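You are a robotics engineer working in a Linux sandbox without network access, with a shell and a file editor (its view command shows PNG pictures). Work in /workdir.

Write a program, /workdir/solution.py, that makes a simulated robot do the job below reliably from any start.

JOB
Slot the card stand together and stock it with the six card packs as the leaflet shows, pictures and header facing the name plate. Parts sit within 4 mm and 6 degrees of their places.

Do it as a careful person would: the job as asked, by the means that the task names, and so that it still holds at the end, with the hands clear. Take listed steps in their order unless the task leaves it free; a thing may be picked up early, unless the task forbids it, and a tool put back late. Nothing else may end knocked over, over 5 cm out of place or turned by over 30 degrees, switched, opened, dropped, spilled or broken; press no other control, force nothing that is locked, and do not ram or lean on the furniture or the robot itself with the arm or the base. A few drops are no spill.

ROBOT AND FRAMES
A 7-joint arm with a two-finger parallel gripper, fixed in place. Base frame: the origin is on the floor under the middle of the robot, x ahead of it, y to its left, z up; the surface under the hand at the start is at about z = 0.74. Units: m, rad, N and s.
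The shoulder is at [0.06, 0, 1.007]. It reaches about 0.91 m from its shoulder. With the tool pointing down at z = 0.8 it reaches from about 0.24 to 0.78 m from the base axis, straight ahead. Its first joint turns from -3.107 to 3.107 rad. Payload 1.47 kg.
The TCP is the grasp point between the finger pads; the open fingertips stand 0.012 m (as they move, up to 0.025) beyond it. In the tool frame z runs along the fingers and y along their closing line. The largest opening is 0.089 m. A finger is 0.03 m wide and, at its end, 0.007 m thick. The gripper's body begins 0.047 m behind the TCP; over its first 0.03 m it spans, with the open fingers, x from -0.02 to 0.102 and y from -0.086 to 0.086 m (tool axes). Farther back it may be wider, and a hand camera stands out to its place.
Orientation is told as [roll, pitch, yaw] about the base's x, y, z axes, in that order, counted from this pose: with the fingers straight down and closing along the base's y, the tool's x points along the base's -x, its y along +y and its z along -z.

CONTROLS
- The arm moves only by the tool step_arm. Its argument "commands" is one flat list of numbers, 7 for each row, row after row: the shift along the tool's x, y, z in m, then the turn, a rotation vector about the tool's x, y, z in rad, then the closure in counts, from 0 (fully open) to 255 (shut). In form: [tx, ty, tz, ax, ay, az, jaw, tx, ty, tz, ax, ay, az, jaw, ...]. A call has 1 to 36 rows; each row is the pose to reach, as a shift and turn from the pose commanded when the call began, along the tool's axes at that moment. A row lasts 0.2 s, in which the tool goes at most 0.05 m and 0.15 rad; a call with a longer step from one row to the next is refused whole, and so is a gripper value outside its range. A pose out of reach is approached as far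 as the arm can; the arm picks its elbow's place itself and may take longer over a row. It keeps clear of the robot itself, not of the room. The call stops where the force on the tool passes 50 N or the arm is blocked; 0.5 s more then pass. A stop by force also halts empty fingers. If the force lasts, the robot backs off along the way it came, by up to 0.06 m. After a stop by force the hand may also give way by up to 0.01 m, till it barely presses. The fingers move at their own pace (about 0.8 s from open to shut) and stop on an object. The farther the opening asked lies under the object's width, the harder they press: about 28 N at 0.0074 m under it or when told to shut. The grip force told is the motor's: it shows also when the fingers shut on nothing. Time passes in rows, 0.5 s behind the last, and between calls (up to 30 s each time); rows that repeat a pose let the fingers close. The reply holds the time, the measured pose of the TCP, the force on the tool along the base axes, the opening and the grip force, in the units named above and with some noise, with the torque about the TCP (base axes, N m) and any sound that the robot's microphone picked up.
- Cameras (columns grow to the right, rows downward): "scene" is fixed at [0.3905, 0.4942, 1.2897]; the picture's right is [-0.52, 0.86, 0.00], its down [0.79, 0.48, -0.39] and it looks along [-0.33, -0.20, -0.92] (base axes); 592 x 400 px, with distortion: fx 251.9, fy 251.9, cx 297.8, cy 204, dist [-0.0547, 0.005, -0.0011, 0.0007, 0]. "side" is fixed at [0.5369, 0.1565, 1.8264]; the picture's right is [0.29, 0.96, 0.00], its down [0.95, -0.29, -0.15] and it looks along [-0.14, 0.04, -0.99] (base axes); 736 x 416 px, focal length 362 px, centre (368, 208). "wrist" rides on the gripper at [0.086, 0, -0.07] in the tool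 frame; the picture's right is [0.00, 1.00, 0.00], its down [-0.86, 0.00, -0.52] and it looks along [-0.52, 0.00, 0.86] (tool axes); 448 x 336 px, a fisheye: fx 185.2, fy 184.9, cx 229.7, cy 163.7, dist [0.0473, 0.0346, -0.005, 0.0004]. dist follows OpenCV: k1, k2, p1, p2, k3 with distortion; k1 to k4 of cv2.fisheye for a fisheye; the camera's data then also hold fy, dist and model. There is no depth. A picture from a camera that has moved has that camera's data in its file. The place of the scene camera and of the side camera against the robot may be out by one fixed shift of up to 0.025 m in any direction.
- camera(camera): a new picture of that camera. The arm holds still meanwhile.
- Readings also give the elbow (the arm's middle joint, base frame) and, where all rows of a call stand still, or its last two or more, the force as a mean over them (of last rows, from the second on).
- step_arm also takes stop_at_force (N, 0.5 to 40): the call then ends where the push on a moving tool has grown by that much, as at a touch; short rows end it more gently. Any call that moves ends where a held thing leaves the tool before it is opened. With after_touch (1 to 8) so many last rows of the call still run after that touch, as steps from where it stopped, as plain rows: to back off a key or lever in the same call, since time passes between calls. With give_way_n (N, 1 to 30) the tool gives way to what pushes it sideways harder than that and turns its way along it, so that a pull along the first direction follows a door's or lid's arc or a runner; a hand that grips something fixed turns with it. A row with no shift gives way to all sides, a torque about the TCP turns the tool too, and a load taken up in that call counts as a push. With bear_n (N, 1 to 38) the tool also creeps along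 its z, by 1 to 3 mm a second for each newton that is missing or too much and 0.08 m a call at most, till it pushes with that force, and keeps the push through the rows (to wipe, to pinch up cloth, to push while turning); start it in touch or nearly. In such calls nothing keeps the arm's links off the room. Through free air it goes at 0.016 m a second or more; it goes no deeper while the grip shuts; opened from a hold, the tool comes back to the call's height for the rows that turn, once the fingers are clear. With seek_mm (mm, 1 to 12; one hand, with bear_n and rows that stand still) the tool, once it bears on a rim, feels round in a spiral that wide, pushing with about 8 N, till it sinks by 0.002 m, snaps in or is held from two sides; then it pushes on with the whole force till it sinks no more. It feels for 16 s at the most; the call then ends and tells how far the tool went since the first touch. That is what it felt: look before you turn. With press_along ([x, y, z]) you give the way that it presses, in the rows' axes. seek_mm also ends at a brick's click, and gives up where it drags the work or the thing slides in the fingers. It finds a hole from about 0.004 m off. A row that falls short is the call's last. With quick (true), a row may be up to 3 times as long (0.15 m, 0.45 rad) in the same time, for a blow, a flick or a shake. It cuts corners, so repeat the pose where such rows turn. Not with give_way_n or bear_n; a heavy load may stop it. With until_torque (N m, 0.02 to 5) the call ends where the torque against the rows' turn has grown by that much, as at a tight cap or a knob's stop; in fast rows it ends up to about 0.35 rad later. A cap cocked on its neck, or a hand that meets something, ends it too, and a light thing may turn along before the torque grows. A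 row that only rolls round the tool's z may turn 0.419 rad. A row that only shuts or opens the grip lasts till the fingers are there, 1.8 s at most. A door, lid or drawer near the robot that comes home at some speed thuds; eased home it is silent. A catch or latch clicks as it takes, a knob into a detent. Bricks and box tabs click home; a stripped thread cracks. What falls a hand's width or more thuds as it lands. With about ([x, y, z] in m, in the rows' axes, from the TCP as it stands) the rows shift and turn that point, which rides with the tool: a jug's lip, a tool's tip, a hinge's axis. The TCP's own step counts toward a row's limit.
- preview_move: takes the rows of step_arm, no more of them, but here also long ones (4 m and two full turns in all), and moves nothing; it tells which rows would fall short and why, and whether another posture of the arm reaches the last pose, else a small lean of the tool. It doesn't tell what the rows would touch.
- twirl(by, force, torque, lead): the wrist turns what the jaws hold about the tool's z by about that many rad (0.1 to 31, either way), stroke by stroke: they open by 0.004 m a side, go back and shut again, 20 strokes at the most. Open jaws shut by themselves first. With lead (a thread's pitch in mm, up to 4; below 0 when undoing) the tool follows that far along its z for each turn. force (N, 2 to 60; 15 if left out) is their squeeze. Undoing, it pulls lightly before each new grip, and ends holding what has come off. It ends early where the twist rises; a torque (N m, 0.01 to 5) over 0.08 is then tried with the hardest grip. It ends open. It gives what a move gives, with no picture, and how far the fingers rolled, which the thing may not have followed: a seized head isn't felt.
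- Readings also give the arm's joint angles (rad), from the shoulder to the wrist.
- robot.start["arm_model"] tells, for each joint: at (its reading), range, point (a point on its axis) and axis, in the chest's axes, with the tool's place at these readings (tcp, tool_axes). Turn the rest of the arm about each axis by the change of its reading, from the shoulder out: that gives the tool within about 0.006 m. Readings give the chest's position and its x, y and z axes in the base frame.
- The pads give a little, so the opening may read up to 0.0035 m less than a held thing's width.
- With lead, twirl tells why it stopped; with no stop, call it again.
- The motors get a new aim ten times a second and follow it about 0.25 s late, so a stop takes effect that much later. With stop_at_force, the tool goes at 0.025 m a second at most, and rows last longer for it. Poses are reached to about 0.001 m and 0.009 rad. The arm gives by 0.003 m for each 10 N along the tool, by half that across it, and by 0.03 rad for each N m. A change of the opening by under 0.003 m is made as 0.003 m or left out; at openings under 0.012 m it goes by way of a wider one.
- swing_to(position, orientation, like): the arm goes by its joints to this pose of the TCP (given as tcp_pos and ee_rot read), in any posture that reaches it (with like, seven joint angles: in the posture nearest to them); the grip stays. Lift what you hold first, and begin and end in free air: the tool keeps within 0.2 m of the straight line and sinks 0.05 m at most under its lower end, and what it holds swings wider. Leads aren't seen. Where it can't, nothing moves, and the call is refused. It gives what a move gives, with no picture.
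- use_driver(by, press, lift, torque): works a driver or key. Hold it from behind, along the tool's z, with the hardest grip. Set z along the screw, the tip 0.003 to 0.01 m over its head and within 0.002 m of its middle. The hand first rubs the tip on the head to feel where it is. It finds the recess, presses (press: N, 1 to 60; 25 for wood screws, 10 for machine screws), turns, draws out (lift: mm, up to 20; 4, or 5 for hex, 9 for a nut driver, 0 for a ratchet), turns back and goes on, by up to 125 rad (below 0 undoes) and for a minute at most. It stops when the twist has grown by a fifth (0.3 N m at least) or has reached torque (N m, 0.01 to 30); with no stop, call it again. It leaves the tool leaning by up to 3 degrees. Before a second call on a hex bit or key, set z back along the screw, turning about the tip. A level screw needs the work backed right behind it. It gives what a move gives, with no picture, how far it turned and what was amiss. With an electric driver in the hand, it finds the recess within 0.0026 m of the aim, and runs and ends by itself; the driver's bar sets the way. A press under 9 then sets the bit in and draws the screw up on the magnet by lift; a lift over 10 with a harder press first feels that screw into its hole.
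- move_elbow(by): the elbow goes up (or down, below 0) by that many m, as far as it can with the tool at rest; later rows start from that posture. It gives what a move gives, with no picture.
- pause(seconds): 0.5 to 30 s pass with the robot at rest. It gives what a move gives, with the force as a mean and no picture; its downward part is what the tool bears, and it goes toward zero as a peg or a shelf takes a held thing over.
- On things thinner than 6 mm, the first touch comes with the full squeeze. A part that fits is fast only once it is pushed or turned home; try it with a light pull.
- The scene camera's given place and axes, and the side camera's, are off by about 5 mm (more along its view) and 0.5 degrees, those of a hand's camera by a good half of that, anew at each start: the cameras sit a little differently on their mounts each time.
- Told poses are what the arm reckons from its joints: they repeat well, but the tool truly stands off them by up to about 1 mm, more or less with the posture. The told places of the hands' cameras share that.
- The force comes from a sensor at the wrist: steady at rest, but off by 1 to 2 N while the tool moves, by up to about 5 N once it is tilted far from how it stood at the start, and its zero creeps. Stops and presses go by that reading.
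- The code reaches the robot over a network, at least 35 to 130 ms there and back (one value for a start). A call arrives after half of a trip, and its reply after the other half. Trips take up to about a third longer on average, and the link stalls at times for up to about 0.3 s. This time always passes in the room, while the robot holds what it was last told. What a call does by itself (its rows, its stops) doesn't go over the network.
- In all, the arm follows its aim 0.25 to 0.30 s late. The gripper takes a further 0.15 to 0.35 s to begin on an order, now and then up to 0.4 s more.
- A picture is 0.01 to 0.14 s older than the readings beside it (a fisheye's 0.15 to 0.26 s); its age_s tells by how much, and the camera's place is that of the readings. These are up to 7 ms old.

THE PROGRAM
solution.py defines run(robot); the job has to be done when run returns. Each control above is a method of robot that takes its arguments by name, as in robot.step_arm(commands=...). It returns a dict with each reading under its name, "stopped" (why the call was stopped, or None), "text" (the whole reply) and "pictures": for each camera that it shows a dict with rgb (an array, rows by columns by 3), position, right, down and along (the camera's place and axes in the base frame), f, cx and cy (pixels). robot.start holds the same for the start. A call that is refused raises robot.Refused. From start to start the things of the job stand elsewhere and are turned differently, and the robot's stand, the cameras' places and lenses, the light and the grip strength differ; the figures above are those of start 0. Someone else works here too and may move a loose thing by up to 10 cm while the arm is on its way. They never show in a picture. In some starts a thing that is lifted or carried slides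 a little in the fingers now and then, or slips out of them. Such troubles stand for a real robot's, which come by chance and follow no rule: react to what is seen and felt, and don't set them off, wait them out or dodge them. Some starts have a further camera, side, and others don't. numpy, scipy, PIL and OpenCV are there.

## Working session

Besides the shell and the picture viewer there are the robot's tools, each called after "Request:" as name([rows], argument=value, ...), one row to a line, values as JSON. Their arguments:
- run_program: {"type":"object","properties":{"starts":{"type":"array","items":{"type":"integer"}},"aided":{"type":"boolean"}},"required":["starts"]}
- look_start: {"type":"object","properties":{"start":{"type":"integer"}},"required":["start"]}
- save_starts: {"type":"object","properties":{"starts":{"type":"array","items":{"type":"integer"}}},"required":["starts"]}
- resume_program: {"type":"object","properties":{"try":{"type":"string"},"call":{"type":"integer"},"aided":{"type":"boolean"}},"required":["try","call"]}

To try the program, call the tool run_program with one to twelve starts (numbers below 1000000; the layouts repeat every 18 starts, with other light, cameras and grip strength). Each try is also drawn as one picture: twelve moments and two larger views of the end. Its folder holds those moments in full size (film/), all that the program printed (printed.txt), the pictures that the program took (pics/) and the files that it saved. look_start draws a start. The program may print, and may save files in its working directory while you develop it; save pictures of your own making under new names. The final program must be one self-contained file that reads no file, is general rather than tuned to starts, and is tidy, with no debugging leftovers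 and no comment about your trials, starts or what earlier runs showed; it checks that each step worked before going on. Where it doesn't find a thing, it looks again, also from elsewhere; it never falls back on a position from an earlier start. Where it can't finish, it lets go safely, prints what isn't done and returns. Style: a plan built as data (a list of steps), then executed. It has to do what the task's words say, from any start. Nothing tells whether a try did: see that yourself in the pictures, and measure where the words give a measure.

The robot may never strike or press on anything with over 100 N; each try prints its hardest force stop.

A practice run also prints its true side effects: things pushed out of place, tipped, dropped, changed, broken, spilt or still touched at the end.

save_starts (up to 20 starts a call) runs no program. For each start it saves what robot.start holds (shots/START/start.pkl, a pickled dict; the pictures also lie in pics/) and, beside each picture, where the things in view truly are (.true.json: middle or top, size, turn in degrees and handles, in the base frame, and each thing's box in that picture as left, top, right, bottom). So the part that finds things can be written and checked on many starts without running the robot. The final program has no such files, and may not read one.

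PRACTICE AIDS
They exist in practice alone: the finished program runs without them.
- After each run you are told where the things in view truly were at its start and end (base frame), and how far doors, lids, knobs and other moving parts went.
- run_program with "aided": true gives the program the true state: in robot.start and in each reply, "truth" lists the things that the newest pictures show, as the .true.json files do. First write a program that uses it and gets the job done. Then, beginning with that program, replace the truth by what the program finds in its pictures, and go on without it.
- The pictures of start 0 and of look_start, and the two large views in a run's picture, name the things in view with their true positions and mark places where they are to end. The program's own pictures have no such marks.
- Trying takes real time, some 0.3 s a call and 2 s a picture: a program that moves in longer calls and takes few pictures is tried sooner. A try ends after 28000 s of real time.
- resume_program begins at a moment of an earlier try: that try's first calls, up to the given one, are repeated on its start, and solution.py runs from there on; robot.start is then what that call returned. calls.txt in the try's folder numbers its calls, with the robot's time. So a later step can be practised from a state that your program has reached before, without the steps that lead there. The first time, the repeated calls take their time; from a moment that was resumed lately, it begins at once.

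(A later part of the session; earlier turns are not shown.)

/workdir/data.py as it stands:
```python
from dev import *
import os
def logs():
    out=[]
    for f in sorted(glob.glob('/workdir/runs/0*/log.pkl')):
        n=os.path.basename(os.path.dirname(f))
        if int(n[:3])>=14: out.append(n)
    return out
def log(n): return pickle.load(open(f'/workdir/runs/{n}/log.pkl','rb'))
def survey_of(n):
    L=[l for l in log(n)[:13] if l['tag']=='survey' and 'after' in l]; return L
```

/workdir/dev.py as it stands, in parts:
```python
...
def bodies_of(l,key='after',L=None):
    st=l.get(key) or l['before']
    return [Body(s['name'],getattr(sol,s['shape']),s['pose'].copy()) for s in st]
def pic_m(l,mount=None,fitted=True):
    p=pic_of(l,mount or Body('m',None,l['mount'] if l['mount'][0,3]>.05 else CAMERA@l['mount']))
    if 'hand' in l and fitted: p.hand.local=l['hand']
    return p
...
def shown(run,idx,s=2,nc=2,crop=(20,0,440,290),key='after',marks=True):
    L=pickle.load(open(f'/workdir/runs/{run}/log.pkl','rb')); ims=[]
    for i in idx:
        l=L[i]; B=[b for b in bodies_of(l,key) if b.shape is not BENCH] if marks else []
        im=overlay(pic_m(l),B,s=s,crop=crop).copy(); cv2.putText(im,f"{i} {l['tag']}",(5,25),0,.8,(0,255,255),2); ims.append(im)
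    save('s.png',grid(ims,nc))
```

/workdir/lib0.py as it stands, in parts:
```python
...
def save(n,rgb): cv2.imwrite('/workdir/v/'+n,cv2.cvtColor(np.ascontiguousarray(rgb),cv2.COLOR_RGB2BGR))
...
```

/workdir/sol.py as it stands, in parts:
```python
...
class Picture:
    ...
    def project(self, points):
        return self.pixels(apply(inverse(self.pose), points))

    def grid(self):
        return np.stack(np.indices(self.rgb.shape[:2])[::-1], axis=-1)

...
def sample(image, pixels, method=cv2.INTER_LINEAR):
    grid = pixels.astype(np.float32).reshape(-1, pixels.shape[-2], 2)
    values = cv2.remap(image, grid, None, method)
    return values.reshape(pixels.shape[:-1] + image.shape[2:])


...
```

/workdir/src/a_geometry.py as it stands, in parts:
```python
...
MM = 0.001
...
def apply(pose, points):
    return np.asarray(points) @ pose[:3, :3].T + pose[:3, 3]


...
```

```bash
cd /workdir; cat runs/019_start10/detail.txt | cut -c1-220 | grep -v "^  feel False" | sed -n 1,200p
```

```text
  >> 1.8 [] None
  find rack True 7 0.40,0.86#1 0.00,0.00#0 0.00,0.00#2 n3 2s [228.5 322.2 746.   -0.    0.  -44.1]
  find plinth True 7 1.51,1.00#1 0.00,0.00#0 0.00,0.00#2 n3 1s [ 436.2  243.   764.     0.    -0.  -129.3]
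adjust 10 #11 -1.4 1.2 -3.0 0.3 -0.0 0.2 rack:0.98 low :0.88 tall:0.86 tall:0.84 left:0.83 righ:0.81 head:0.90 plin:1.00
  find strawberry pack True 10 0.42,0.86#1 0.35,0.85#3 0.33,0.84#2 n7 1s [597.4  52.9 784.8  -0.4  -0.2 -75.4]
  find strawberry pack True 10 0.36,0.86#1 0.35,0.85#2 0.00,0.00#0 n7 1s [ 698.5 -126.2  784.     8.5   -1.6  101.9]
  find sunflower pack True 10 1.09,0.95#1 0.57,0.95#2 0.00,0.00#0 n7 1s [530.9 -17.8 784.7  -0.5  -0.6 -27.5]
  find sunflower pack True 10 0.58,0.95#1 0.00,0.00#0 0.00,0.00#2 n7 1s [736.2  25.6 784.8  83.  159.7   0.2]
  find rose pack True 10 0.64,0.93#1 0.63,0.92#2 0.52,0.93#3 n7 1s [713.9 -41.9 784.9  -0.6  -0.7 101.7]
  find rose pack True 10 0.64,0.93#2 0.63,0.92#1 0.00,0.00#0 n7 2s [635.3 108.9 784.7  63.3 167.9  -0.2]
  find shelf True 10 1.22,0.95#1 1.22,0.95#4 1.17,0.97#2 n7 1s [726.6 117.5 747.6  -0.5   0.  135.5]
  find shelf True 10 1.16,0.97#1 1.05,0.97#2 0.15,0.70#3 n7 1s [589.1 335.3 747.8   0.5  -0.2 -44.1]
  find shelf True 10 1.01,0.96#1 0.00,0.00#0 0.00,0.00#2 n7 1s [ 868.3  179.3  748.5    0.9   -1.5 -105.3]
adjust 10 #11 -1.2 1.0 -2.8 0.3 -0.1 0.3 rack:0.98 low :0.87 tall:0.86 tall:0.84 left:0.83 righ:0.81 head:0.91 plin:1.00 stra:0.92 stra:0.96 sunf:0.96 sunf:0.95 rose:0.96 rose:0.95 shel:0.97 shel:0.97 shel:0.95
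move left side final w5 lean 0>0
11 t71 take left side 0.73/152 d[0.3 0.2 0.1 -0.2 -0.1 0.1] hand[0.6 -0.0 0.5] 
12 t76 take left side 0.84/100 d[-0.1 0.5 0.3 -0.2 -0.1 0.1] hand[0.4 -0.0 0.6] 
13 t84 measure_load left side 0.78/101 d[0.1 0.1 0.5 -0.0 -0.0 -0.1] hand[-0.2 0.1 0.6] 
  >> 86.8 ["stopped in row 7: the force on the tool changed by as much as was asked; the commanded pose now lies on the row's line, as far along as the tool got"] stopped in row 7: the force on the tool changed by as muc
  feel True 0.2 0.0 -6.4 0.1 -0.0 -0.0 | -0.1 0.4 0.3
14 t90 put left side 0.90/151 d[0.5 -0.0 0.4 0.1 -0.1 0.0] hand[-0.1 0.1 0.1] 
move right side final w5 lean 0>0
15 t96 take right side 0.82/158 d[0.2 0.1 0.1 -0.1 -0.0 0.3] hand[0.7 0.3 0.3] 
16 t100 take right side 0.80/100 d[-0.2 0.3 0.3 -0.1 -0.1 0.1] hand[0.9 0.2 0.9] 
17 t108 measure_load right side 0.76/101 d[-0.1 0.1 0.9 -0.0 0.1 0.0] hand[0.0 -0.2 0.2] 
  feel True -0.1 0.4 -6.5 -0.3 -0.0 -0.0 | 0.1 0.1 1.0
18 t114 put right side 0.88/150 d[-0.7 0.2 0.6 0.0 -0.4 -0.2] hand[-0.4 -0.1 0.2] 
move low rail final w5 lean 1>0
19 t124 take low rail 0.96/136 d[-0.0 -0.0 0.0 0.1 -0.1 -0.0] hand[-1.4 0.1 -0.1] 
20 t129 take low rail 0.84/113 d[0.2 -0.7 -0.1 0.3 0.1 0.3] hand[-0.9 0.0 0.3] 
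21 t137 measure_load low rail 0.66/113 d[0.1 -0.1 -0.9 0.0 0.0 0.3] hand[-0.5 -0.9 0.6] 
22 t137 measure_load low rail 0.63/109 d[-0.9 0.7 12.5 -0.3 -3.7 0.2] hand[-0.3 -0.9 0.7] 
  feel True -1.0 0.0 -21.9 -0.0 0.2 -0.4 | 0.0 0.5 -0.7
23 t142 measure_load low rail 0.57/111 d[0.4 0.4 10.5 -0.2 -0.1 -0.0] hand[-0.5 -0.9 0.7] left side:0.82
24 t142 measure_load low rail 0.60/109 d[-0.3 -0.0 4.2 0.0 -0.3 -0.1] hand[-0.4 -0.9 0.5] left side:0.82
  feel True -2.5 -0.3 -28.7 -0.1 0.5 -0.1 | -0.7 -0.8 -0.1
25 t147 measure_load low rail 0.60/111 d[0.4 0.2 0.2 -0.1 0.0 -0.2] hand[-0.4 -1.0 0.7] left side:0.25
26 t147 measure_load low rail 0.65/109 d[1.0 0.2 -2.0 -0.1 -1.0 -0.2] hand[-0.3 -0.9 0.4] left side:0.20
  feel True -1.8 -0.2 -24.7 -0.1 0.1 -0.1 | -0.4 0.3 -0.5
27 t152 measure_load low rail 0.54/113 d[1.0 0.2 2.6 -0.1 0.1 -0.1] hand[-1.0 -1.1 0.7] left side:0.32
28 t152 measure_load low rail 0.57/113 d[0.0 -0.1 0.5 0.0 -0.1 0.0] hand[-0.8 -1.0 0.7] left side:0.33
  feel True -2.5 -0.6 -35.0 0.1 -0.4 -0.2 | -1.6 0.0 0.3
29 t155 measure_load low rail 0.57/113 d[-0.3 0.2 -1.8 -0.1 -0.0 -0.1] hand[-0.5 -1.0 0.6] left side:0.23
30 t155 measure_load low rail 0.63/111 d[0.7 -0.1 -0.8 0.0 -1.1 0.1] hand[-0.5 -0.9 0.5] left side:0.20
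  feel True -2.4 -0.7 -24.4 0.0 0.2 -0.1 | -1.1 1.5 -0.3
31 t159 measure_load low rail 0.57/111 d[0.2 0.1 3.9 -0.1 -0.0 -0.0] hand[-0.6 -1.0 0.7] left side:0.46
32 t159 measure_load low rail 0.54/111 d[0.7 0.0 -0.7 -0.0 -0.7 -0.0] hand[-0.6 -1.0 0.6] left side:0.49
  feel True -2.1 -0.3 -22.7 -0.3 0.5 0.2 | 1.2 1.6 0.3
33 t164 measure_load low rail 0.58/111 d[0.6 -0.3 -3.6 0.1 0.1 0.1] hand[-0.6 -0.9 0.7] left side:0.27
34 t164 measure_load low rail 0.61/111 d[0.9 -0.0 -0.8 0.0 -0.7 0.0] hand[-0.7 -0.9 0.6] left side:0.20
  feel True -1.5 -0.8 -23.2 -0.0 0.4 -0.3 | 0.4 3.0 0.0
35 t168 measure_load low rail 0.58/111 d[-0.1 -0.0 2.7 0.0 -0.1 0.1] hand[-0.9 -0.6 1.4] left side:0.19
36 t168 measure_load low rail 0.59/111 d[0.3 -0.1 -1.1 0.0 -1.1 0.0] hand[-0.8 -0.8 0.8] left side:0.19
  feel True -3.2 0.3 -24.1 -0.3 0.1 -0.1 | 0.2 1.2 -0.5
37 t173 measure_load low rail 0.60/111 d[0.7 -0.1 -2.4 0.1 0.2 0.0] hand[-0.7 -1.2 0.8] left side:0.77
38 t173 measure_load low rail 0.62/113 d[0.6 0.0 -1.5 -0.0 -0.6 0.0] hand[-0.8 -1.3 0.9] left side:0.79
  feel True -5.0 0.3 -33.6 0.0 0.4 -0.0 | 0.0 0.0 -0.4
39 t177 measure_load low rail 0.62/115 d[1.4 0.0 0.6 -0.0 0.2 -0.1] hand[-0.7 -1.1 0.8] left side:0.79,right side:0.22
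40 t177 measure_load low rail 0.61/113 d[-0.1 0.0 0.6 -0.0 -0.1 -0.1] hand[-0.7 -1.2 0.8] left side:0.82,right side:0.22
  feel True -5.1 -0.9 -33.5 -0.1 0.2 -0.2 | -1.3 1.3 0.4
** t181 #41 TROUBLE the low rail does not go in low rail z0.831
   at ['attempt', 'fit', 'shift_part', 'shift_part', 'put']
41 t189 measure_load low rail 0.38/113 d[-0.4 -0.1 -6.6 0.1 0.1 -0.4] hand[-1.3 -0.1 0.2] 
42 t189 measure_load low rail 0.75/112 d[-0.2 -0.7 -15.2 0.3 2.5 -0.2] hand[-1.4 -0.1 0.2] 
  feel True -1.4 -0.5 -17.9 -0.0 -0.4 0.1 | 0.0 0.3 -0.3
43 t194 measure_load low rail 0.81/117 d[-0.4 0.3 1.3 -0.1 -0.1 0.3] hand[-1.5 0.2 0.1] 
  feel True -0.5 0.1 -8.2 -0.1 0.1 0.1 | -0.4 0.2 -0.3
44 t201 put low rail 0.80/130 d[-0.3 0.2 0.7 0.1 0.8 -0.1] hand[-1.4 -0.1 -0.3] 
adjust 3 #48 -1.2 1.0 -2.8 0.3 -0.1 0.3 rack:0.96 low :0.87 tall:0.81 tall:0.83 left:0.85 righ:0.87 head:0.94 plin:0.95 stra:0.87 stra:0.91 sunf:0.94 sunf:0.70 rose:0.91 rose:0.87 shel:0.25 shel:0.50 shel:0.00
adjust 3 #48 -1.2 1.0 -2.8 0.3 -0.1 0.3 rack:0.96 low :0.86 tall:0.81 tall:0.83 left:0.85 righ:0.87 head:0.95 plin:0.93 stra:0.87 stra:0.91 sunf:0.96 sunf:0.70 rose:0.86 rose:0.87 shel:0.25 shel:0.50 shel:0.00
move low rail final w5 lean 0>0
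48 t230 take low rail 0.88/132 d[0.2 0.0 -0.2 0.0 -0.4 -0.2] hand[-0.5 -0.2 0.0] 
49 t235 take low rail 0.83/113 d[0.0 -0.6 -0.2 0.3 0.1 0.2] hand[-0.2 -0.5 0.7] 
50 t243 measure_load low rail 0.71/111 d[-0.5 0.1 -0.6 -0.1 -0.1 -0.1] hand[-0.2 -0.0 0.4] left side:0.79
51 t243 measure_load low rail 0.70/113 d[0.2 0.1 0.7 -0.0 0.7 -0.1] hand[-0.1 -0.1 0.5] 
  feel True 0.4 -0.0 -6.8 -0.1 -0.4 -0.2 | 0.1 0.6 0.6
52 t250 put low rail 0.70/132 d[-0.5 0.1 0.4 -0.1 -0.0 -0.0] hand[-0.1 -0.1 -0.2] left side:0.76
move tall rail final w5 lean 0>0
53 t256 take tall rail 0.87/133 d[-0.0 -0.0 -0.0 -0.0 -0.0 0.1] hand[-0.4 0.3 0.3] 
54 t261 take tall rail 0.97/111 d[0.1 0.1 0.0 -0.1 0.0 -0.0] hand[-0.2 -0.0 0.5] 
55 t268 measure_load tall rail 0.70/113 d[0.2 0.1 1.8 -0.1 0.1 -0.1] hand[-0.8 0.4 0.1] left side:0.78
56 t268 measure_load tall rail 0.70/112 d[-0.2 -0.1 -0.1 0.0 0.4 -0.1] hand[-0.7 -0.2 0.1] 
  feel True 0.3 -0.1 -8.7 -0.3 0.1 0.1 | -0.1 0.2 0.4
57 t278 put tall rail 0.93/132 d[-0.7 0.0 -0.1 -0.0 -0.2 0.1] hand[-0.6 -0.4 0.3] left side:0.78
move tall rail final w5 lean 1>0
58 t284 take tall rail 0.85/136 d[0.1 -0.1 0.0 0.0 0.1 -0.1] hand[-0.2 0.3 0.4] 
59 t288 take tall rail 0.91/115 d[-0.2 0.0 0.1 -0.0 -0.0 -0.1] hand[-0.2 0.5 0.0] 
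60 t296 measure_load tall rail 0.72/115 d[0.0 0.2 0.5 -0.1 0.0 -0.0] hand[-0.7 -0.2 0.3] 
61 t296 measure_load tall rail 0.64/115 d[-0.1 0.1 0.0 -0.0 0.1 0.1] hand[-0.7 -0.2 0.2] 
  feel True 1.1 0.4 -7.8 0.2 0.0 0.2 | 0.2 0.4 0.0
62 t306 put tall rail 0.91/132 d[-0.0 0.2 0.3 -0.2 -0.0 -0.2] hand[-0.5 -0.1 -0.0] left side:0.81
move header final w5 lean 0>0
63 t312 take header 0.91/108 d[-0.0 -0.4 -0.0 0.5 0.0 0.0] hand[-0.4 0.4 -0.1] 
64 t317 take header 0.81/103 d[0.4 0.1 0.0 -0.1 0.2 -0.1] hand[-0.3 -0.1 0.4] 
65 t325 measure_load header 0.83/103 d[-0.1 0.1 -3.0 -0.1 -0.1 -0.0] hand[-0.1 -0.1 -0.6] 
  feel True 1.1 0.4 -4.9 0.0 0.2 -0.3 | -0.1 0.4 -0.3
66 t334 put header 0.66/108 d[-0.1 0.2 0.8 0.0 -0.2 -0.3] hand[-0.2 0.0 -0.0] 
move shelf final w4 lean 15>15
67 t344 take shelf 0.97/78 d[-0.5 0.5 -0.0 -0.0 -0.0 0.1] hand[-1.1 -1.6 0.9] strawberry pack:0.54
68 t349 take shelf 0.98/115 d[0.2 -0.7 0.5 0.1 -0.1 -0.1] hand[-0.7 -1.1 1.2] 
69 t366 measure_load shelf 0.95/210 d[0.2 0.8 1.0 -0.2 0.1 0.1] hand[-0.4 -0.3 -0.3] 
70 t369 measure_load shelf 0.96/210 d[-0.0 0.1 0.1 -0.1 0.0 -0.0] hand[-0.4 -0.3 -0.2] 
  feel True -2.1 0.0 -8.5 -0.3 0.1 -0.0 | -1.0 1.4 0.3
71 t377 put shelf 0.92/70 d[-0.1 -0.4 1.2 -0.1 -0.2 -0.0] hand[0.2 -0.0 -0.0] 
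move shelf final w4 lean 0>0
72 t385 take shelf 0.96/107 d[0.2 -1.5 0.1 -0.0 -0.0 0.5] hand[-0.8 -0.6 0.8] 
73 t390 take shelf 0.99/184 d[0.2 0.9 0.8 -0.0 -0.1 -0.2] hand[-0.5 -0.9 0.5] 
74 t400 measure_load shelf 0.75/185 d[-0.0 0.4 0.5 -0.1 0.1 -0.0] hand[0.1 -0.3 0.5] 
75 t403 measure_load shelf 0.81/186 d[0.0 0.0 -0.1 0.1 0.1 -0.1] hand[0.2 -0.3 0.8] 
76 t412 put shelf 0.58/88 d[0.3 -0.4 1.2 -0.0 0.3 0.1] hand[-0.1 0.2 0.3] 
move shelf final w4 lean 35>35
77 t421 take shelf 0.98/244 d[-0.4 -0.2 0.2 0.0 0.0 -0.1] hand[-1.2 0.4 1.3] 
78 t426 take shelf 0.96/232 d[-0.2 -0.8 1.0 0.2 -0.1 -0.2] hand[0.0 0.0 0.0] 
79 t439 measure_load shelf 0.88/232 d[-0.2 -0.8 0.6 0.0 0.0 0.0] hand[-0.9 -0.5 0.4] 
80 t442 measure_load shelf 0.94/232 d[0.1 -0.4 0.2 -0.0 0.1 0.1] hand[-0.9 -0.1 -0.1] 
  feel True -3.5 0.3 -6.5 0.1 0.0 -0.1 | -0.4 1.5 -0.4
81 t450 put shelf 0.37/25 d[0.1 0.0 0.1 -0.0 0.0 0.0] hand[-1.7 -0.2 0.9] 
adjust 3 #85 -1.2 1.0 -2.8 0.3 -0.1 0.3 rack:0.99 low :0.89 tall:0.84 tall:0.84 left:0.87 righ:0.72 head:0.91 plin:0.96 stra:0.96 stra:0.89 sunf:0.94 sunf:0.50 rose:0.86 rose:0.92 shel:0.90 shel:0.79 shel:0.80
adjust 3 #85 -1.2 1.0 -2.8 0.3 -0.1 0.3 rack:0.99 low :0.89 tall:0.84 tall:0.84 left:0.85 righ:0.75 head:0.91 plin:0.97 stra:0.95 stra:0.89 sunf:0.94 sunf:0.50 rose:0.86 rose:0.92 shel:0.91 shel:0.78 shel:0.80
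** review shelf redo []
move rose pack final w76 lean 0>0
85 t471 take rose pack 0.98/115 d[0.1 -0.1 0.1 0.1 -0.0 -0.1] hand[-0.9 -1.1 1.3] 
86 t476 take rose pack 0.86/93 d[-0.6 0.2 -0.7 0.4 0.2 -0.0] hand[-0.9 -1.1 1.0] tall rail:0.12,header:0.30,plinth:0.79
87 t493 measure_load rose pack 0.87/118 d[0.3 0.4 -0.3 -0.7 -0.2 0.2] hand[-0.7 0.0 0.1] 
  feel True -0.5 0.5 -4.7 0.1 0.2 -0.1 | 0.4 0.7 -0.3
88 t502 put rose pack 0.83/94 d[0.1 -0.5 -1.1 -0.5 -0.1 -0.1] hand[-0.6 0.4 -0.1] 
move rose pack final w76 lean 0>0
89 t509 take rose pack 0.97/120 d[-0.4 1.1 0.0 0.2 -0.0 0.6] hand[-0.1 0.9 1.0] 
90 t514 take rose pack 0.96/110 d[-0.2 0.1 -1.1 -0.1 0.0 -0.1] hand[-0.3 0.8 0.8] 
91 t526 measure_load rose pack 0.85/119 d[0.1 0.1 -0.3 -0.5 0.0 0.0] hand[-0.4 -0.0 -0.2] 
92 t534 put rose pack 0.74/94 d[-0.2 -0.5 -1.0 0.1 0.1 -0.1] hand[-0.8 0.0 0.2] 
move sunflower pack final w76 lean 0>0
93 t546 take sunflower pack 0.90/133 d[-0.1 0.4 0.2 0.1 -0.0 0.2] hand[-0.2 -1.0 0.2] 
94 t551 take sunflower pack 0.93/120 d[-0.2 -0.3 -0.7 -0.3 -0.0 -0.0] hand[-0.4 -0.5 0.1] 
95 t567 measure_load sunflower pack 0.98/118 d[0.0 0.2 -0.2 -0.6 -0.0 -0.0] hand[-0.1 -0.1 0.3] 
  feel True -0.7 0.6 -3.0 -0.1 -0.1 0.1 | 0.3 0.7 -0.5
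96 t576 put sunflower pack 0.77/98 d[-0.3 0.0 -1.1 0.0 -0.4 0.1] hand[-0.4 -0.2 -0.4] shelf:0.20
move sunflower pack final w76 lean 0>0
97 t588 take sunflower pack 0.98/119 d[0.6 1.0 0.1 -0.0 -0.1 0.4] hand[-1.3 -1.4 0.4] 
98 t593 take sunflower pack 0.93/119 d[-0.2 0.3 -0.5 -0.1 0.3 -0.2] hand[-1.4 -1.8 0.5] 
99 t610 measure_load sunflower pack 0.97/119 d[0.1 0.2 0.3 -0.7 -0.0 -0.0] hand[-0.3 -0.1 0.0] 
100 t618 put sunflower pack 0.94/95 d[-0.6 0.0 -1.9 -0.7 0.1 -0.3] hand[-0.2 -0.0 -0.6] rose pack:0.65
move strawberry pack final w76 lean 8>0
101 t627 take strawberry pack 0.94/118 d[-1.1 1.4 -0.5 1.7 -0.0 -0.0] hand[0.4 0.9 0.4] 
102 t632 take strawberry pack 0.84/117 d[-0.2 1.8 -0.8 0.3 0.1 0.0] hand[0.1 0.7 0.6] 
103 t645 measure_load strawberry pack 0.86/117 d[-0.0 0.3 0.1 0.1 -0.1 0.2] hand[-0.3 -0.2 -0.2] shelf:0.00
  feel True 0.1 0.4 -3.3 0.0 0.0 -0.1 | 0.0 0.1 0.0
104 t653 put strawberry pack 0.96/90 d[-0.0 -3.6 -1.6 2.1 -0.2 0.2] hand[-0.3 -0.5 0.2] shelf:0.15,shelf:0.26
adjust 3 #108 -1.2 1.0 -2.8 0.3 -0.1 0.3 rack:0.99 low :0.82 tall:0.84 tall:0.51 left:0.83 righ:0.68 head:0.92 plin:0.98 stra:0.96 stra:0.91 sunf:0.97 sunf:0.97 rose:0.87 rose:0.90 shel:0.69 shel:0.39 shel:0.78
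** lose shelf
  find shelf False 3 0.00,0.00#0 -0.00,0.00#1 0.00,0.00#2 n26 3s [459.7 203.8 793.4 -74.  157.9  13.7]
  find shelf True 9 0.03,0.78#23 0.03,0.80#3 0.01,0.57#21 n26 7s [ 857.2  311.8  771.9   52.4 -125.1  -75.7]
adjust 9 #114 -1.2 1.0 -2.8 0.3 -0.1 0.3 rack:0.99 low :0.82 tall:0.77 tall:0.60 left:0.78 righ:0.65 head:0.90 plin:0.93 stra:0.95 stra:0.93 sunf:0.98 sunf:0.97 rose:0.93 rose:0.92 shel:0.74 shel:0.81 shel:0.80
** review strawberry pack redo ['strawberry pack']
** t689 #114 TROUBLE no shelf can be taken None z1.024
   at ['attempt', 'fit']
adjust 3 #117 -1.2 1.0 -2.8 0.3 -0.1 0.3 rack:0.99 low :0.80 tall:0.84 tall:0.45 left:0.82 righ:0.67 head:0.88 plin:0.96 stra:0.94 stra:0.88 sunf:0.98 sunf:0.95 rose:0.93 rose:0.87 shel:0.76 shel:0.74 shel:0.00
adjust 3 #117 -1.2 1.0 -2.8 0.3 -0.1 0.3 rack:0.99 low :0.81 tall:0.83 tall:0.45 left:0.81 righ:0.67 head:0.89 plin:0.96 stra:0.94 stra:0.88 sunf:0.98 sunf:0.96 rose:0.93 rose:0.88 shel:0.76 shel:0.72 shel:0.00
** t736 #117 TROUBLE no shelf can be taken None z1.029
   at ['attempt', 'fit']
adjust 3 #120 -1.2 1.0 -2.8 0.3 -0.1 0.3 rack:0.99 low :0.84 tall:0.84 tall:0.46 left:0.81 righ:0.68 head:0.90 plin:0.97 stra:0.95 stra:0.91 sunf:0.97 sunf:0.96 rose:0.94 rose:0.88 shel:0.56 shel:0.67 shel:0.00
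adjust 3 #120 -1.2 1.0 -2.8 0.3 -0.1 0.3 rack:0.99 low :0.84 tall:0.85 tall:0.49 left:0.80 righ:0.68 head:0.90 plin:0.97 stra:0.95 stra:0.90 sunf:0.97 sunf:0.98 rose:0.94 rose:0.87 shel:0.73 shel:0.62 shel:0.00
** t776 #120 TROUBLE no shelf can be taken None z1.028
   at ['attempt', 'fit']
adjust 3 #123 -1.2 1.0 -2.8 0.3 -0.1 0.3 rack:0.98 low :0.79 tall:0.84 tall:0.60 left:0.73 righ:0.67 head:0.90 plin:0.98 stra:0.94 stra:0.93 sunf:0.97 sunf:0.96 rose:0.93 rose:0.90 shel:0.74 shel:0.64 shel:0.00
adjust 3 #123 -1.2 1.0 -2.8 0.3 -0.1 0.3 rack:0.99 low :0.79 tall:0.84 tall:0.56 left:0.78 righ:0.65 head:0.90 plin:0.97 stra:0.94 stra:0.89 sunf:0.97 sunf:0.95 rose:0.93 rose:0.91 shel:0.75 shel:0.65 shel:0.00
** t818 #123 TROUBLE no shelf can be taken None z1.029
   at ['attempt', 'fit']
adjust 3 #126 -1.2 1.0 -2.8 0.3 -0.1 0.3 rack:0.99 low :0.82 tall:0.83 tall:0.40 left:0.82 righ:0.72 head:0.89 plin:0.96 stra:0.94 stra:0.94 sunf:0.98 sunf:0.96 rose:0.92 rose:0.94 shel:0.78 shel:0.65 shel:0.00
adjust 3 #126 -1.2 1.0 -2.8 0.3 -0.1 0.3 rack:0.99 low :0.80 tall:0.81 tall:0.43 left:0.82 righ:0.73 head:0.88 plin:0.95 stra:0.94 stra:0.92 sunf:0.97 sunf:0.96 rose:0.92 rose:0.94 shel:0.77 shel:0.65 shel:0.00
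** t861 #126 TROUBLE no shelf can be taken None z1.029
   at ['attempt', 'fit']
adjust 3 #129 -1.2 1.0 -2.8 0.3 -0.1 0.3 rack:0.99 low :0.80 tall:0.84 tall:0.46 left:0.80 righ:0.69 head:0.89 plin:0.95 stra:0.94 stra:0.93 sunf:0.97 sunf:0.96 rose:0.92 rose:0.91 shel:0.70 shel:0.76 shel:0.00
adjust 3 #129 -1.2 1.0 -2.8 0.3 -0.1 0.3 rack:0.99 low :0.80 tall:0.82 tall:0.45 left:0.78 righ:0.69 head:0.88 plin:0.96 stra:0.94 stra:0.93 sunf:0.97 sunf:0.97 rose:0.94 rose:0.91 shel:0.72 shel:0.75 shel:0.00
final left side [-0.4  0.3  1.   0.   0.1  0. ]
final right side [-0.5  0.4  0.4 -1.1 -0.4 -0.2]
final low rail [  -0.6    1.1    0.7    1.3   -0.3 -180. ]
final tall rail [ 0.6  0.5  2.1 -0.4 -0.5  0.2]
final tall rail [ 0.5 -2.7  0.4  3.5  1.  -0.5]
final header [-0.2  0.7  1.3 -0.1 -0.   0. ]
final shelf [   0.4    0.6    1.1    0.8    1.1 -179.4]
final shelf [-0.1  1.2  0.4  0.1 -0.4  0.6]
final rose pack [-1.4  1.   2.2  0.7 -0.5  0.2]
final rose pack [ 1.2  1.7  2.1  1.5 -0.6  0.2]
final sunflower pack [-2.3  0.5  1.8 -1.  -0.5  0.4]
final sunflower pack [ 0.9  1.2  1.8 -0.3 -0.6 -0. ]
```

View /workdir/runs/019_start10/film.png

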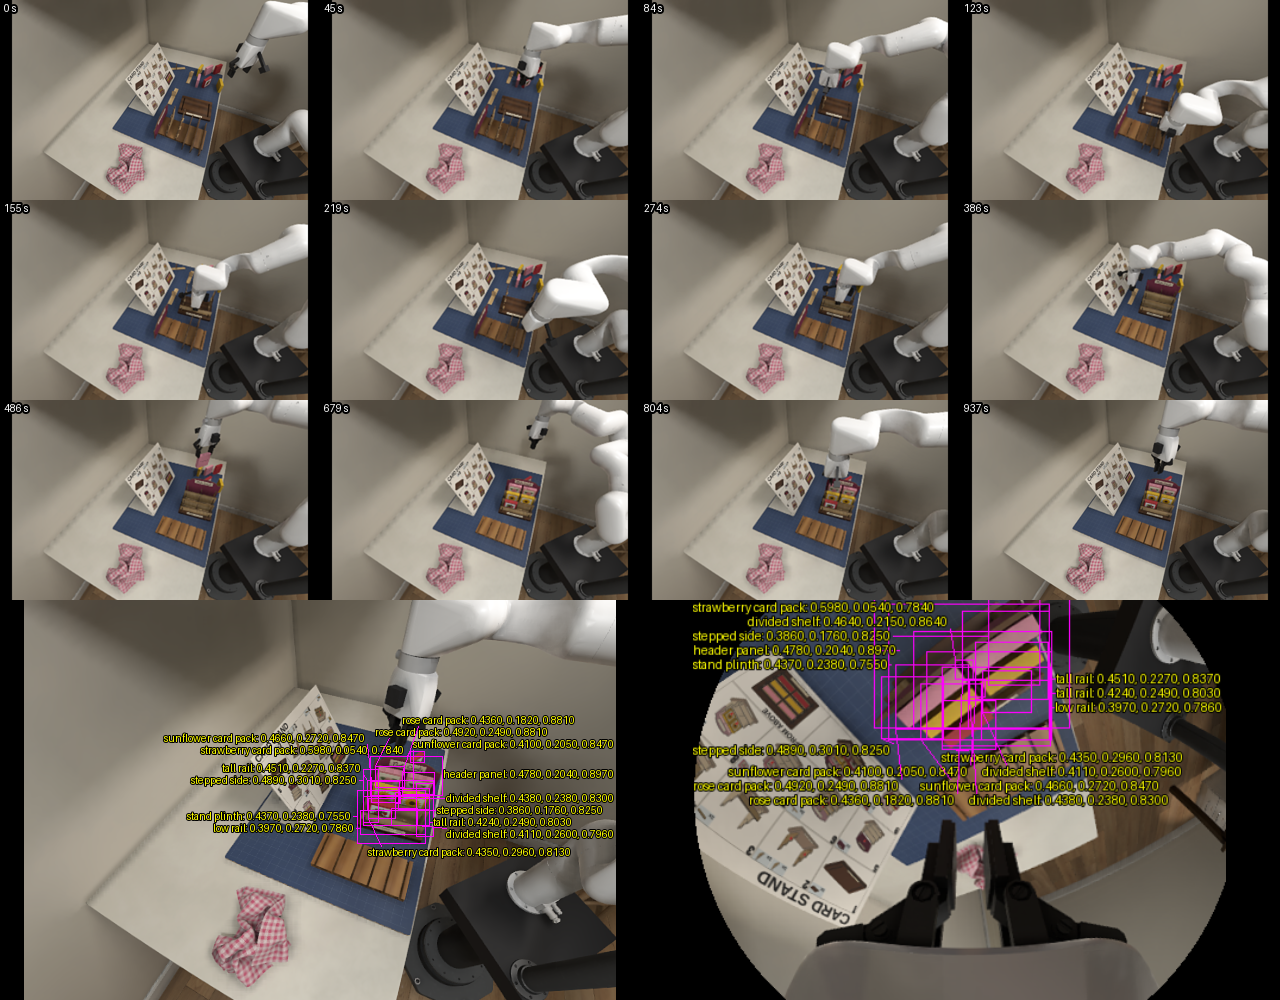

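```bash
cd /workdir && python3 -c "
from dev import *
shown('019_start10',[20,21,22,101,102,103],s=2,nc=3,crop=(100,30,380,290))"
```

```text
(no output)
```

View /workdir/v/s.png

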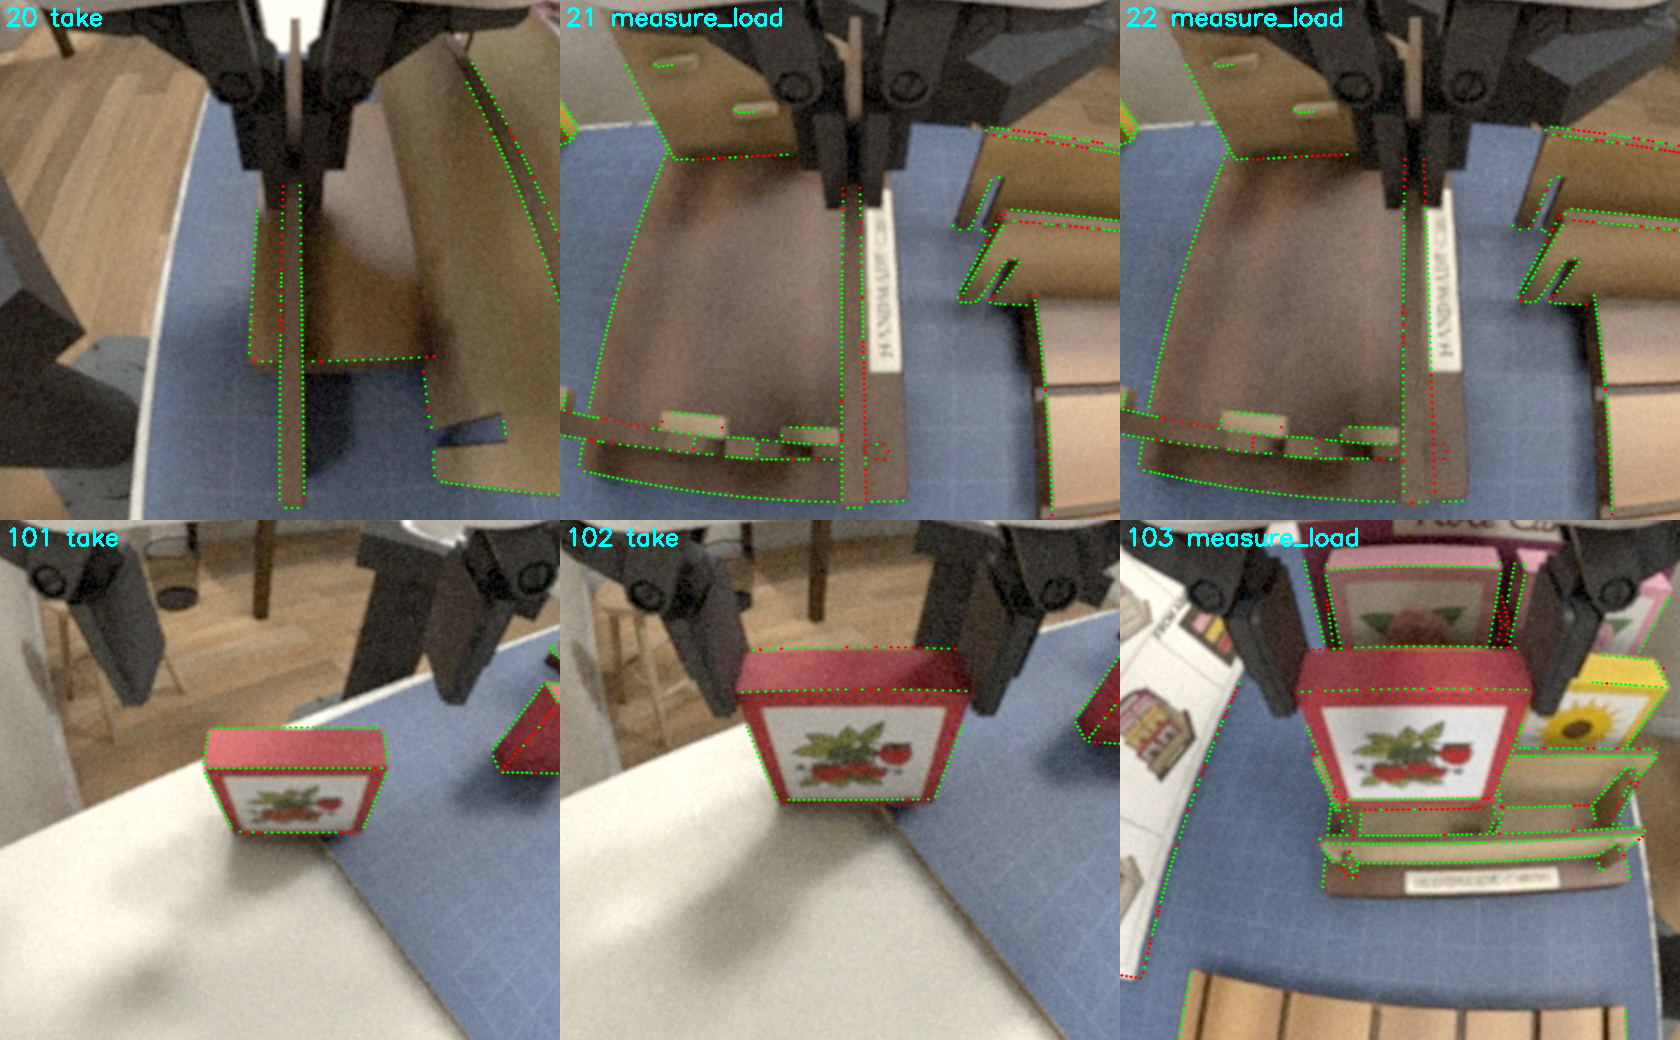

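```bash
cd /workdir && grep -n "TROUBLE" -B32 -A12 runs/019_start16/detail.txt | cut -c1-200 | grep -v "feel False"; tail -18 runs/019_start16/detail.txt | cut -c1-220
```

```text
92-** read turned rose pack
93-move rose pack final w76 lean 0>0
94-52 t362 take rose pack 0.98/99 d[0.1 0.1 0.0 -0.1 -0.0 -0.5] hand[-0.3 0.4 0.5] 
96-53 t367 take rose pack 0.75/79 d[-0.3 0.1 0.2 -0.1 0.1 -0.1] hand[-0.6 0.6 1.0] low rail:0.36
97-54 t380 measure_load rose pack 0.97/123 d[-0.1 -0.1 0.1 -0.6 -0.0 0.1] hand[-0.1 0.5 -0.4] 
98-  feel True -0.2 0.3 -1.5 0.1 -0.3 0.1 | 0.8 -1.0 0.4
99-55 t389 put rose pack 0.92/98 d[-0.7 -0.4 -1.0 1.0 -0.4 0.2] hand[-0.0 0.7 0.3] 
100-adjust 3 #59 0.6 3.7 -2.4 -0.3 -0.0 -0.1 rack:0.99 low :0.72 tall:0.83 tall:0.83 left:0.85 righ:0.82 head:0.93 plin:0.94 stra:0.96 stra:0.92 sunf:0.97 sunf:0.97 rose:0.89 rose:0.98 shel:0.90 shel:
101-adjust 3 #59 0.6 3.7 -2.4 -0.3 -0.0 -0.1 rack:0.99 low :0.73 tall:0.84 tall:0.84 left:0.85 righ:0.84 head:0.93 plin:0.94 stra:0.96 stra:0.94 sunf:0.96 sunf:0.97 rose:0.89 rose:0.96 shel:0.90 shel:
102-** review rose pack redo ['rose pack']
103-move rose pack final w76 lean 0>0
104-59 t410 take rose pack 0.88/23 d[0.3 0.2 -0.2 -0.1 -0.1 -0.3] hand[-0.6 -0.5 0.5] 
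106-60 t416 take rose pack 0.00/0 d[0.0 0.0 0.0 0.0 0.0 0.0] hand[-0.5 -0.3 0.9] 
107-61 t421 measure_load rose pack 0.96/101 d[0.3 -0.9 -1.8 0.1 -0.0 -0.0] hand[-0.8 -0.4 0.3] 
108-  feel True 0.4 0.5 -4.0 0.1 -0.1 -0.1 | 1.3 -1.0 0.2
109-62 t429 put rose pack 0.80/13 d[0.2 0.6 -1.4 -0.2 -0.1 -0.1] hand[-0.9 0.1 0.5] 
110-** move rose pack aside w76 lean 0>0
111-63 t453 take rose pack 0.99/145 d[-0.1 -0.1 -0.2 -0.2 -0.0 0.0] hand[1.2 -1.4 1.0] 
113-64 t458 take rose pack 0.99/154 d[0.4 0.6 -0.1 -0.3 -0.1 0.1] hand[1.1 -1.5 0.9] 
114-65 t470 measure_load rose pack 0.98/154 d[0.1 0.3 0.3 -0.1 -0.0 -0.0] hand[-2.3 -0.6 1.2] 
115-  feel True -0.4 -0.4 -5.9 -0.1 -0.2 0.1 | 0.6 -1.2 0.4
116-66 t476 put rose pack 0.99/147 d[-0.5 -0.2 -0.1 -0.1 0.3 -0.0] hand[-2.2 -0.6 1.2] 
117-** move rose pack aside w76 lean 30>60
118-67 t497 take rose pack 0.97/134 d[0.9 -0.2 0.8 -0.1 0.0 0.1] hand[-1.8 0.1 1.7] 
120-68 t502 take rose pack 0.98/186 d[0.4 1.2 -0.9 0.2 0.0 0.2] hand[-2.1 0.8 0.9] 
121-69 t512 measure_load rose pack 0.97/187 d[-0.1 0.3 0.3 0.2 0.0 -0.1] hand[0.0 0.5 1.4] 
122-  feel True 5.1 -0.1 -3.0 -0.1 -0.1 0.1 | 0.7 -0.5 0.4
123-  >> 519.1 ['out of reach, approached as far as the arm can: row 4 (row 4: the arm is stretched; short by 0.007 m and 0.0 rad)'] None
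124:** t519 #70 TROUBLE a move stopped: it fell short None z0.808
125-   at ['attempt', 'fit', 'shift_part', 'shift_part', 'put', 'move', 'follow']
127-adjust 3 #73 0.6 3.7 -2.4 -0.3 -0.0 -0.1 rack:0.99 low :0.80 tall:0.90 tall:0.91 left:0.78 righ:0.94 head:0.95 plin:0.87 stra:0.93 stra:0.98 sunf:0.97 sunf:0.94 rose:0.96 rose:0.81 shel:0.75 shel:
128-adjust 3 #73 0.6 3.7 -2.4 -0.3 -0.0 -0.1 rack:0.99 low :0.77 tall:0.90 tall:0.92 left:0.86 righ:0.91 head:0.95 plin:0.84 stra:0.94 stra:0.98 sunf:0.96 sunf:0.94 rose:0.96 rose:0.88 shel:0.57 shel:
129-move rose pack final w76 lean 0>0
130-73 t544 take rose pack 0.98/119 d[0.2 0.1 0.1 0.1 -0.1 0.1] hand[-0.8 -1.0 0.4] 
132-74 t549 take rose pack 0.97/118 d[-0.3 0.2 -1.2 -0.2 -0.1 0.1] hand[-0.7 -1.1 -0.1] 
133-75 t558 measure_load rose pack 0.96/120 d[0.0 -0.0 -0.3 -0.8 -0.1 -0.0] hand[0.2 -0.2 0.4] 
134-  feel True -0.5 -0.2 -2.0 0.1 -0.2 0.1 | 1.2 -0.5 0.9
135-76 t567 put rose pack 0.96/94 d[0.1 0.4 -0.8 1.0 -0.3 0.3] hand[-0.2 -0.1 0.3] 
136-move sunflower pack final w76 lean 0>0
adjust 3 #104 0.6 3.7 -2.4 -0.3 -0.0 -0.1 rack:0.99 low :0.82 tall:0.97 tall:0.81 left:0.78 righ:0.81 head:0.96 plin:0.96 stra:0.97 stra:0.91 sunf:0.98 sunf:0.97 rose:0.96 rose:0.97 shel:0.60 shel:0.58 shel:0.74
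adjust 3 #104 0.6 3.7 -2.4 -0.3 -0.0 -0.1 rack:0.99 low :0.82 tall:0.55 tall:0.43 left:0.80 righ:0.82 head:0.96 plin:0.92 stra:0.97 stra:0.93 sunf:0.98 sunf:0.97 rose:0.93 rose:0.96 shel:0.60 shel:0.64 shel:0.77
  feel False -0.0 -0.1 0.0 -0.0 0.2 -0.0 | 1.0 -0.9 0.0
final left side [ 0.2 -0.4  0.2  0.3  0.2  0.3]
final right side [-1.1 -0.7  0.6  0.2 -0.1 -0. ]
final low rail [ 0.5 -1.2 -0.   0.6 -0.1 -0.1]
final tall rail [-0.2 -0.3 -0.1  0.7 -0.5 -0.2]
final tall rail [-0.3 -2.7 -0.1  3.6 -0.6 -0.4]
final header [-0.1 -0.9  0.   0.   0.  -0. ]
final shelf [-0.7  1.6  1.   0.4 -0.1  0.1]
final shelf [ -0.2   3.7   1.4   0.3   0.2 179.7]
final shelf [-0.5  1.   0.9 -0.1  0.1 -0.4]
final rose pack [-1.4  0.2  2.4  0.7 -0.5  0.2]
final rose pack [ 1.5  0.6  3.5  0.8  0.  -0. ]
final sunflower pack [-1.1  0.   1.4  0.7  0.  -0.1]
final sunflower pack [ 1.5 -0.3  1.7  0.5 -0.3  0.1]
final strawberry pack [-2.6 -0.8  0.9  0.8  0.3  0. ]
final strawberry pack [ 0.8  0.3  1.4  0.5 -0.3 -0.1]
```

```bash
cd /workdir && cat > t25.py <<'E'
from data import *
ims=[]
for n,idx in (('019_start10',[87,95,103,93,97]),('019_start16',[54,65,69,63,75])):
    L=log(n)
    for i in idx:
        l=L[i]; p=pic_m(l); b=bodies_of(l)[l['index']]
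        g=np.mgrid[45:-45:360j,-45:45:360j]; pts=np.stack([g[1],np.full_like(g[0],-10),g[0]],-1)*MM
        im=sample(p.rgb,p.project(apply(b.pose,pts)),cv2.INTER_CUBIC); im=(np.clip(im/np.percentile(im,99),0,1)**.45*255).astype(np.uint8).copy()
        for v in (-38,38,-33,33):
            k=int((v+45)*4); c=(0,255,0) if abs(v)==38 else (0,0,255)
            im[k,::6]=c; im[::6,k]=c
        ims.append(im)
save('s.png',grid(ims,5))
E
python3 t25.py
```

```text
(no output)
```

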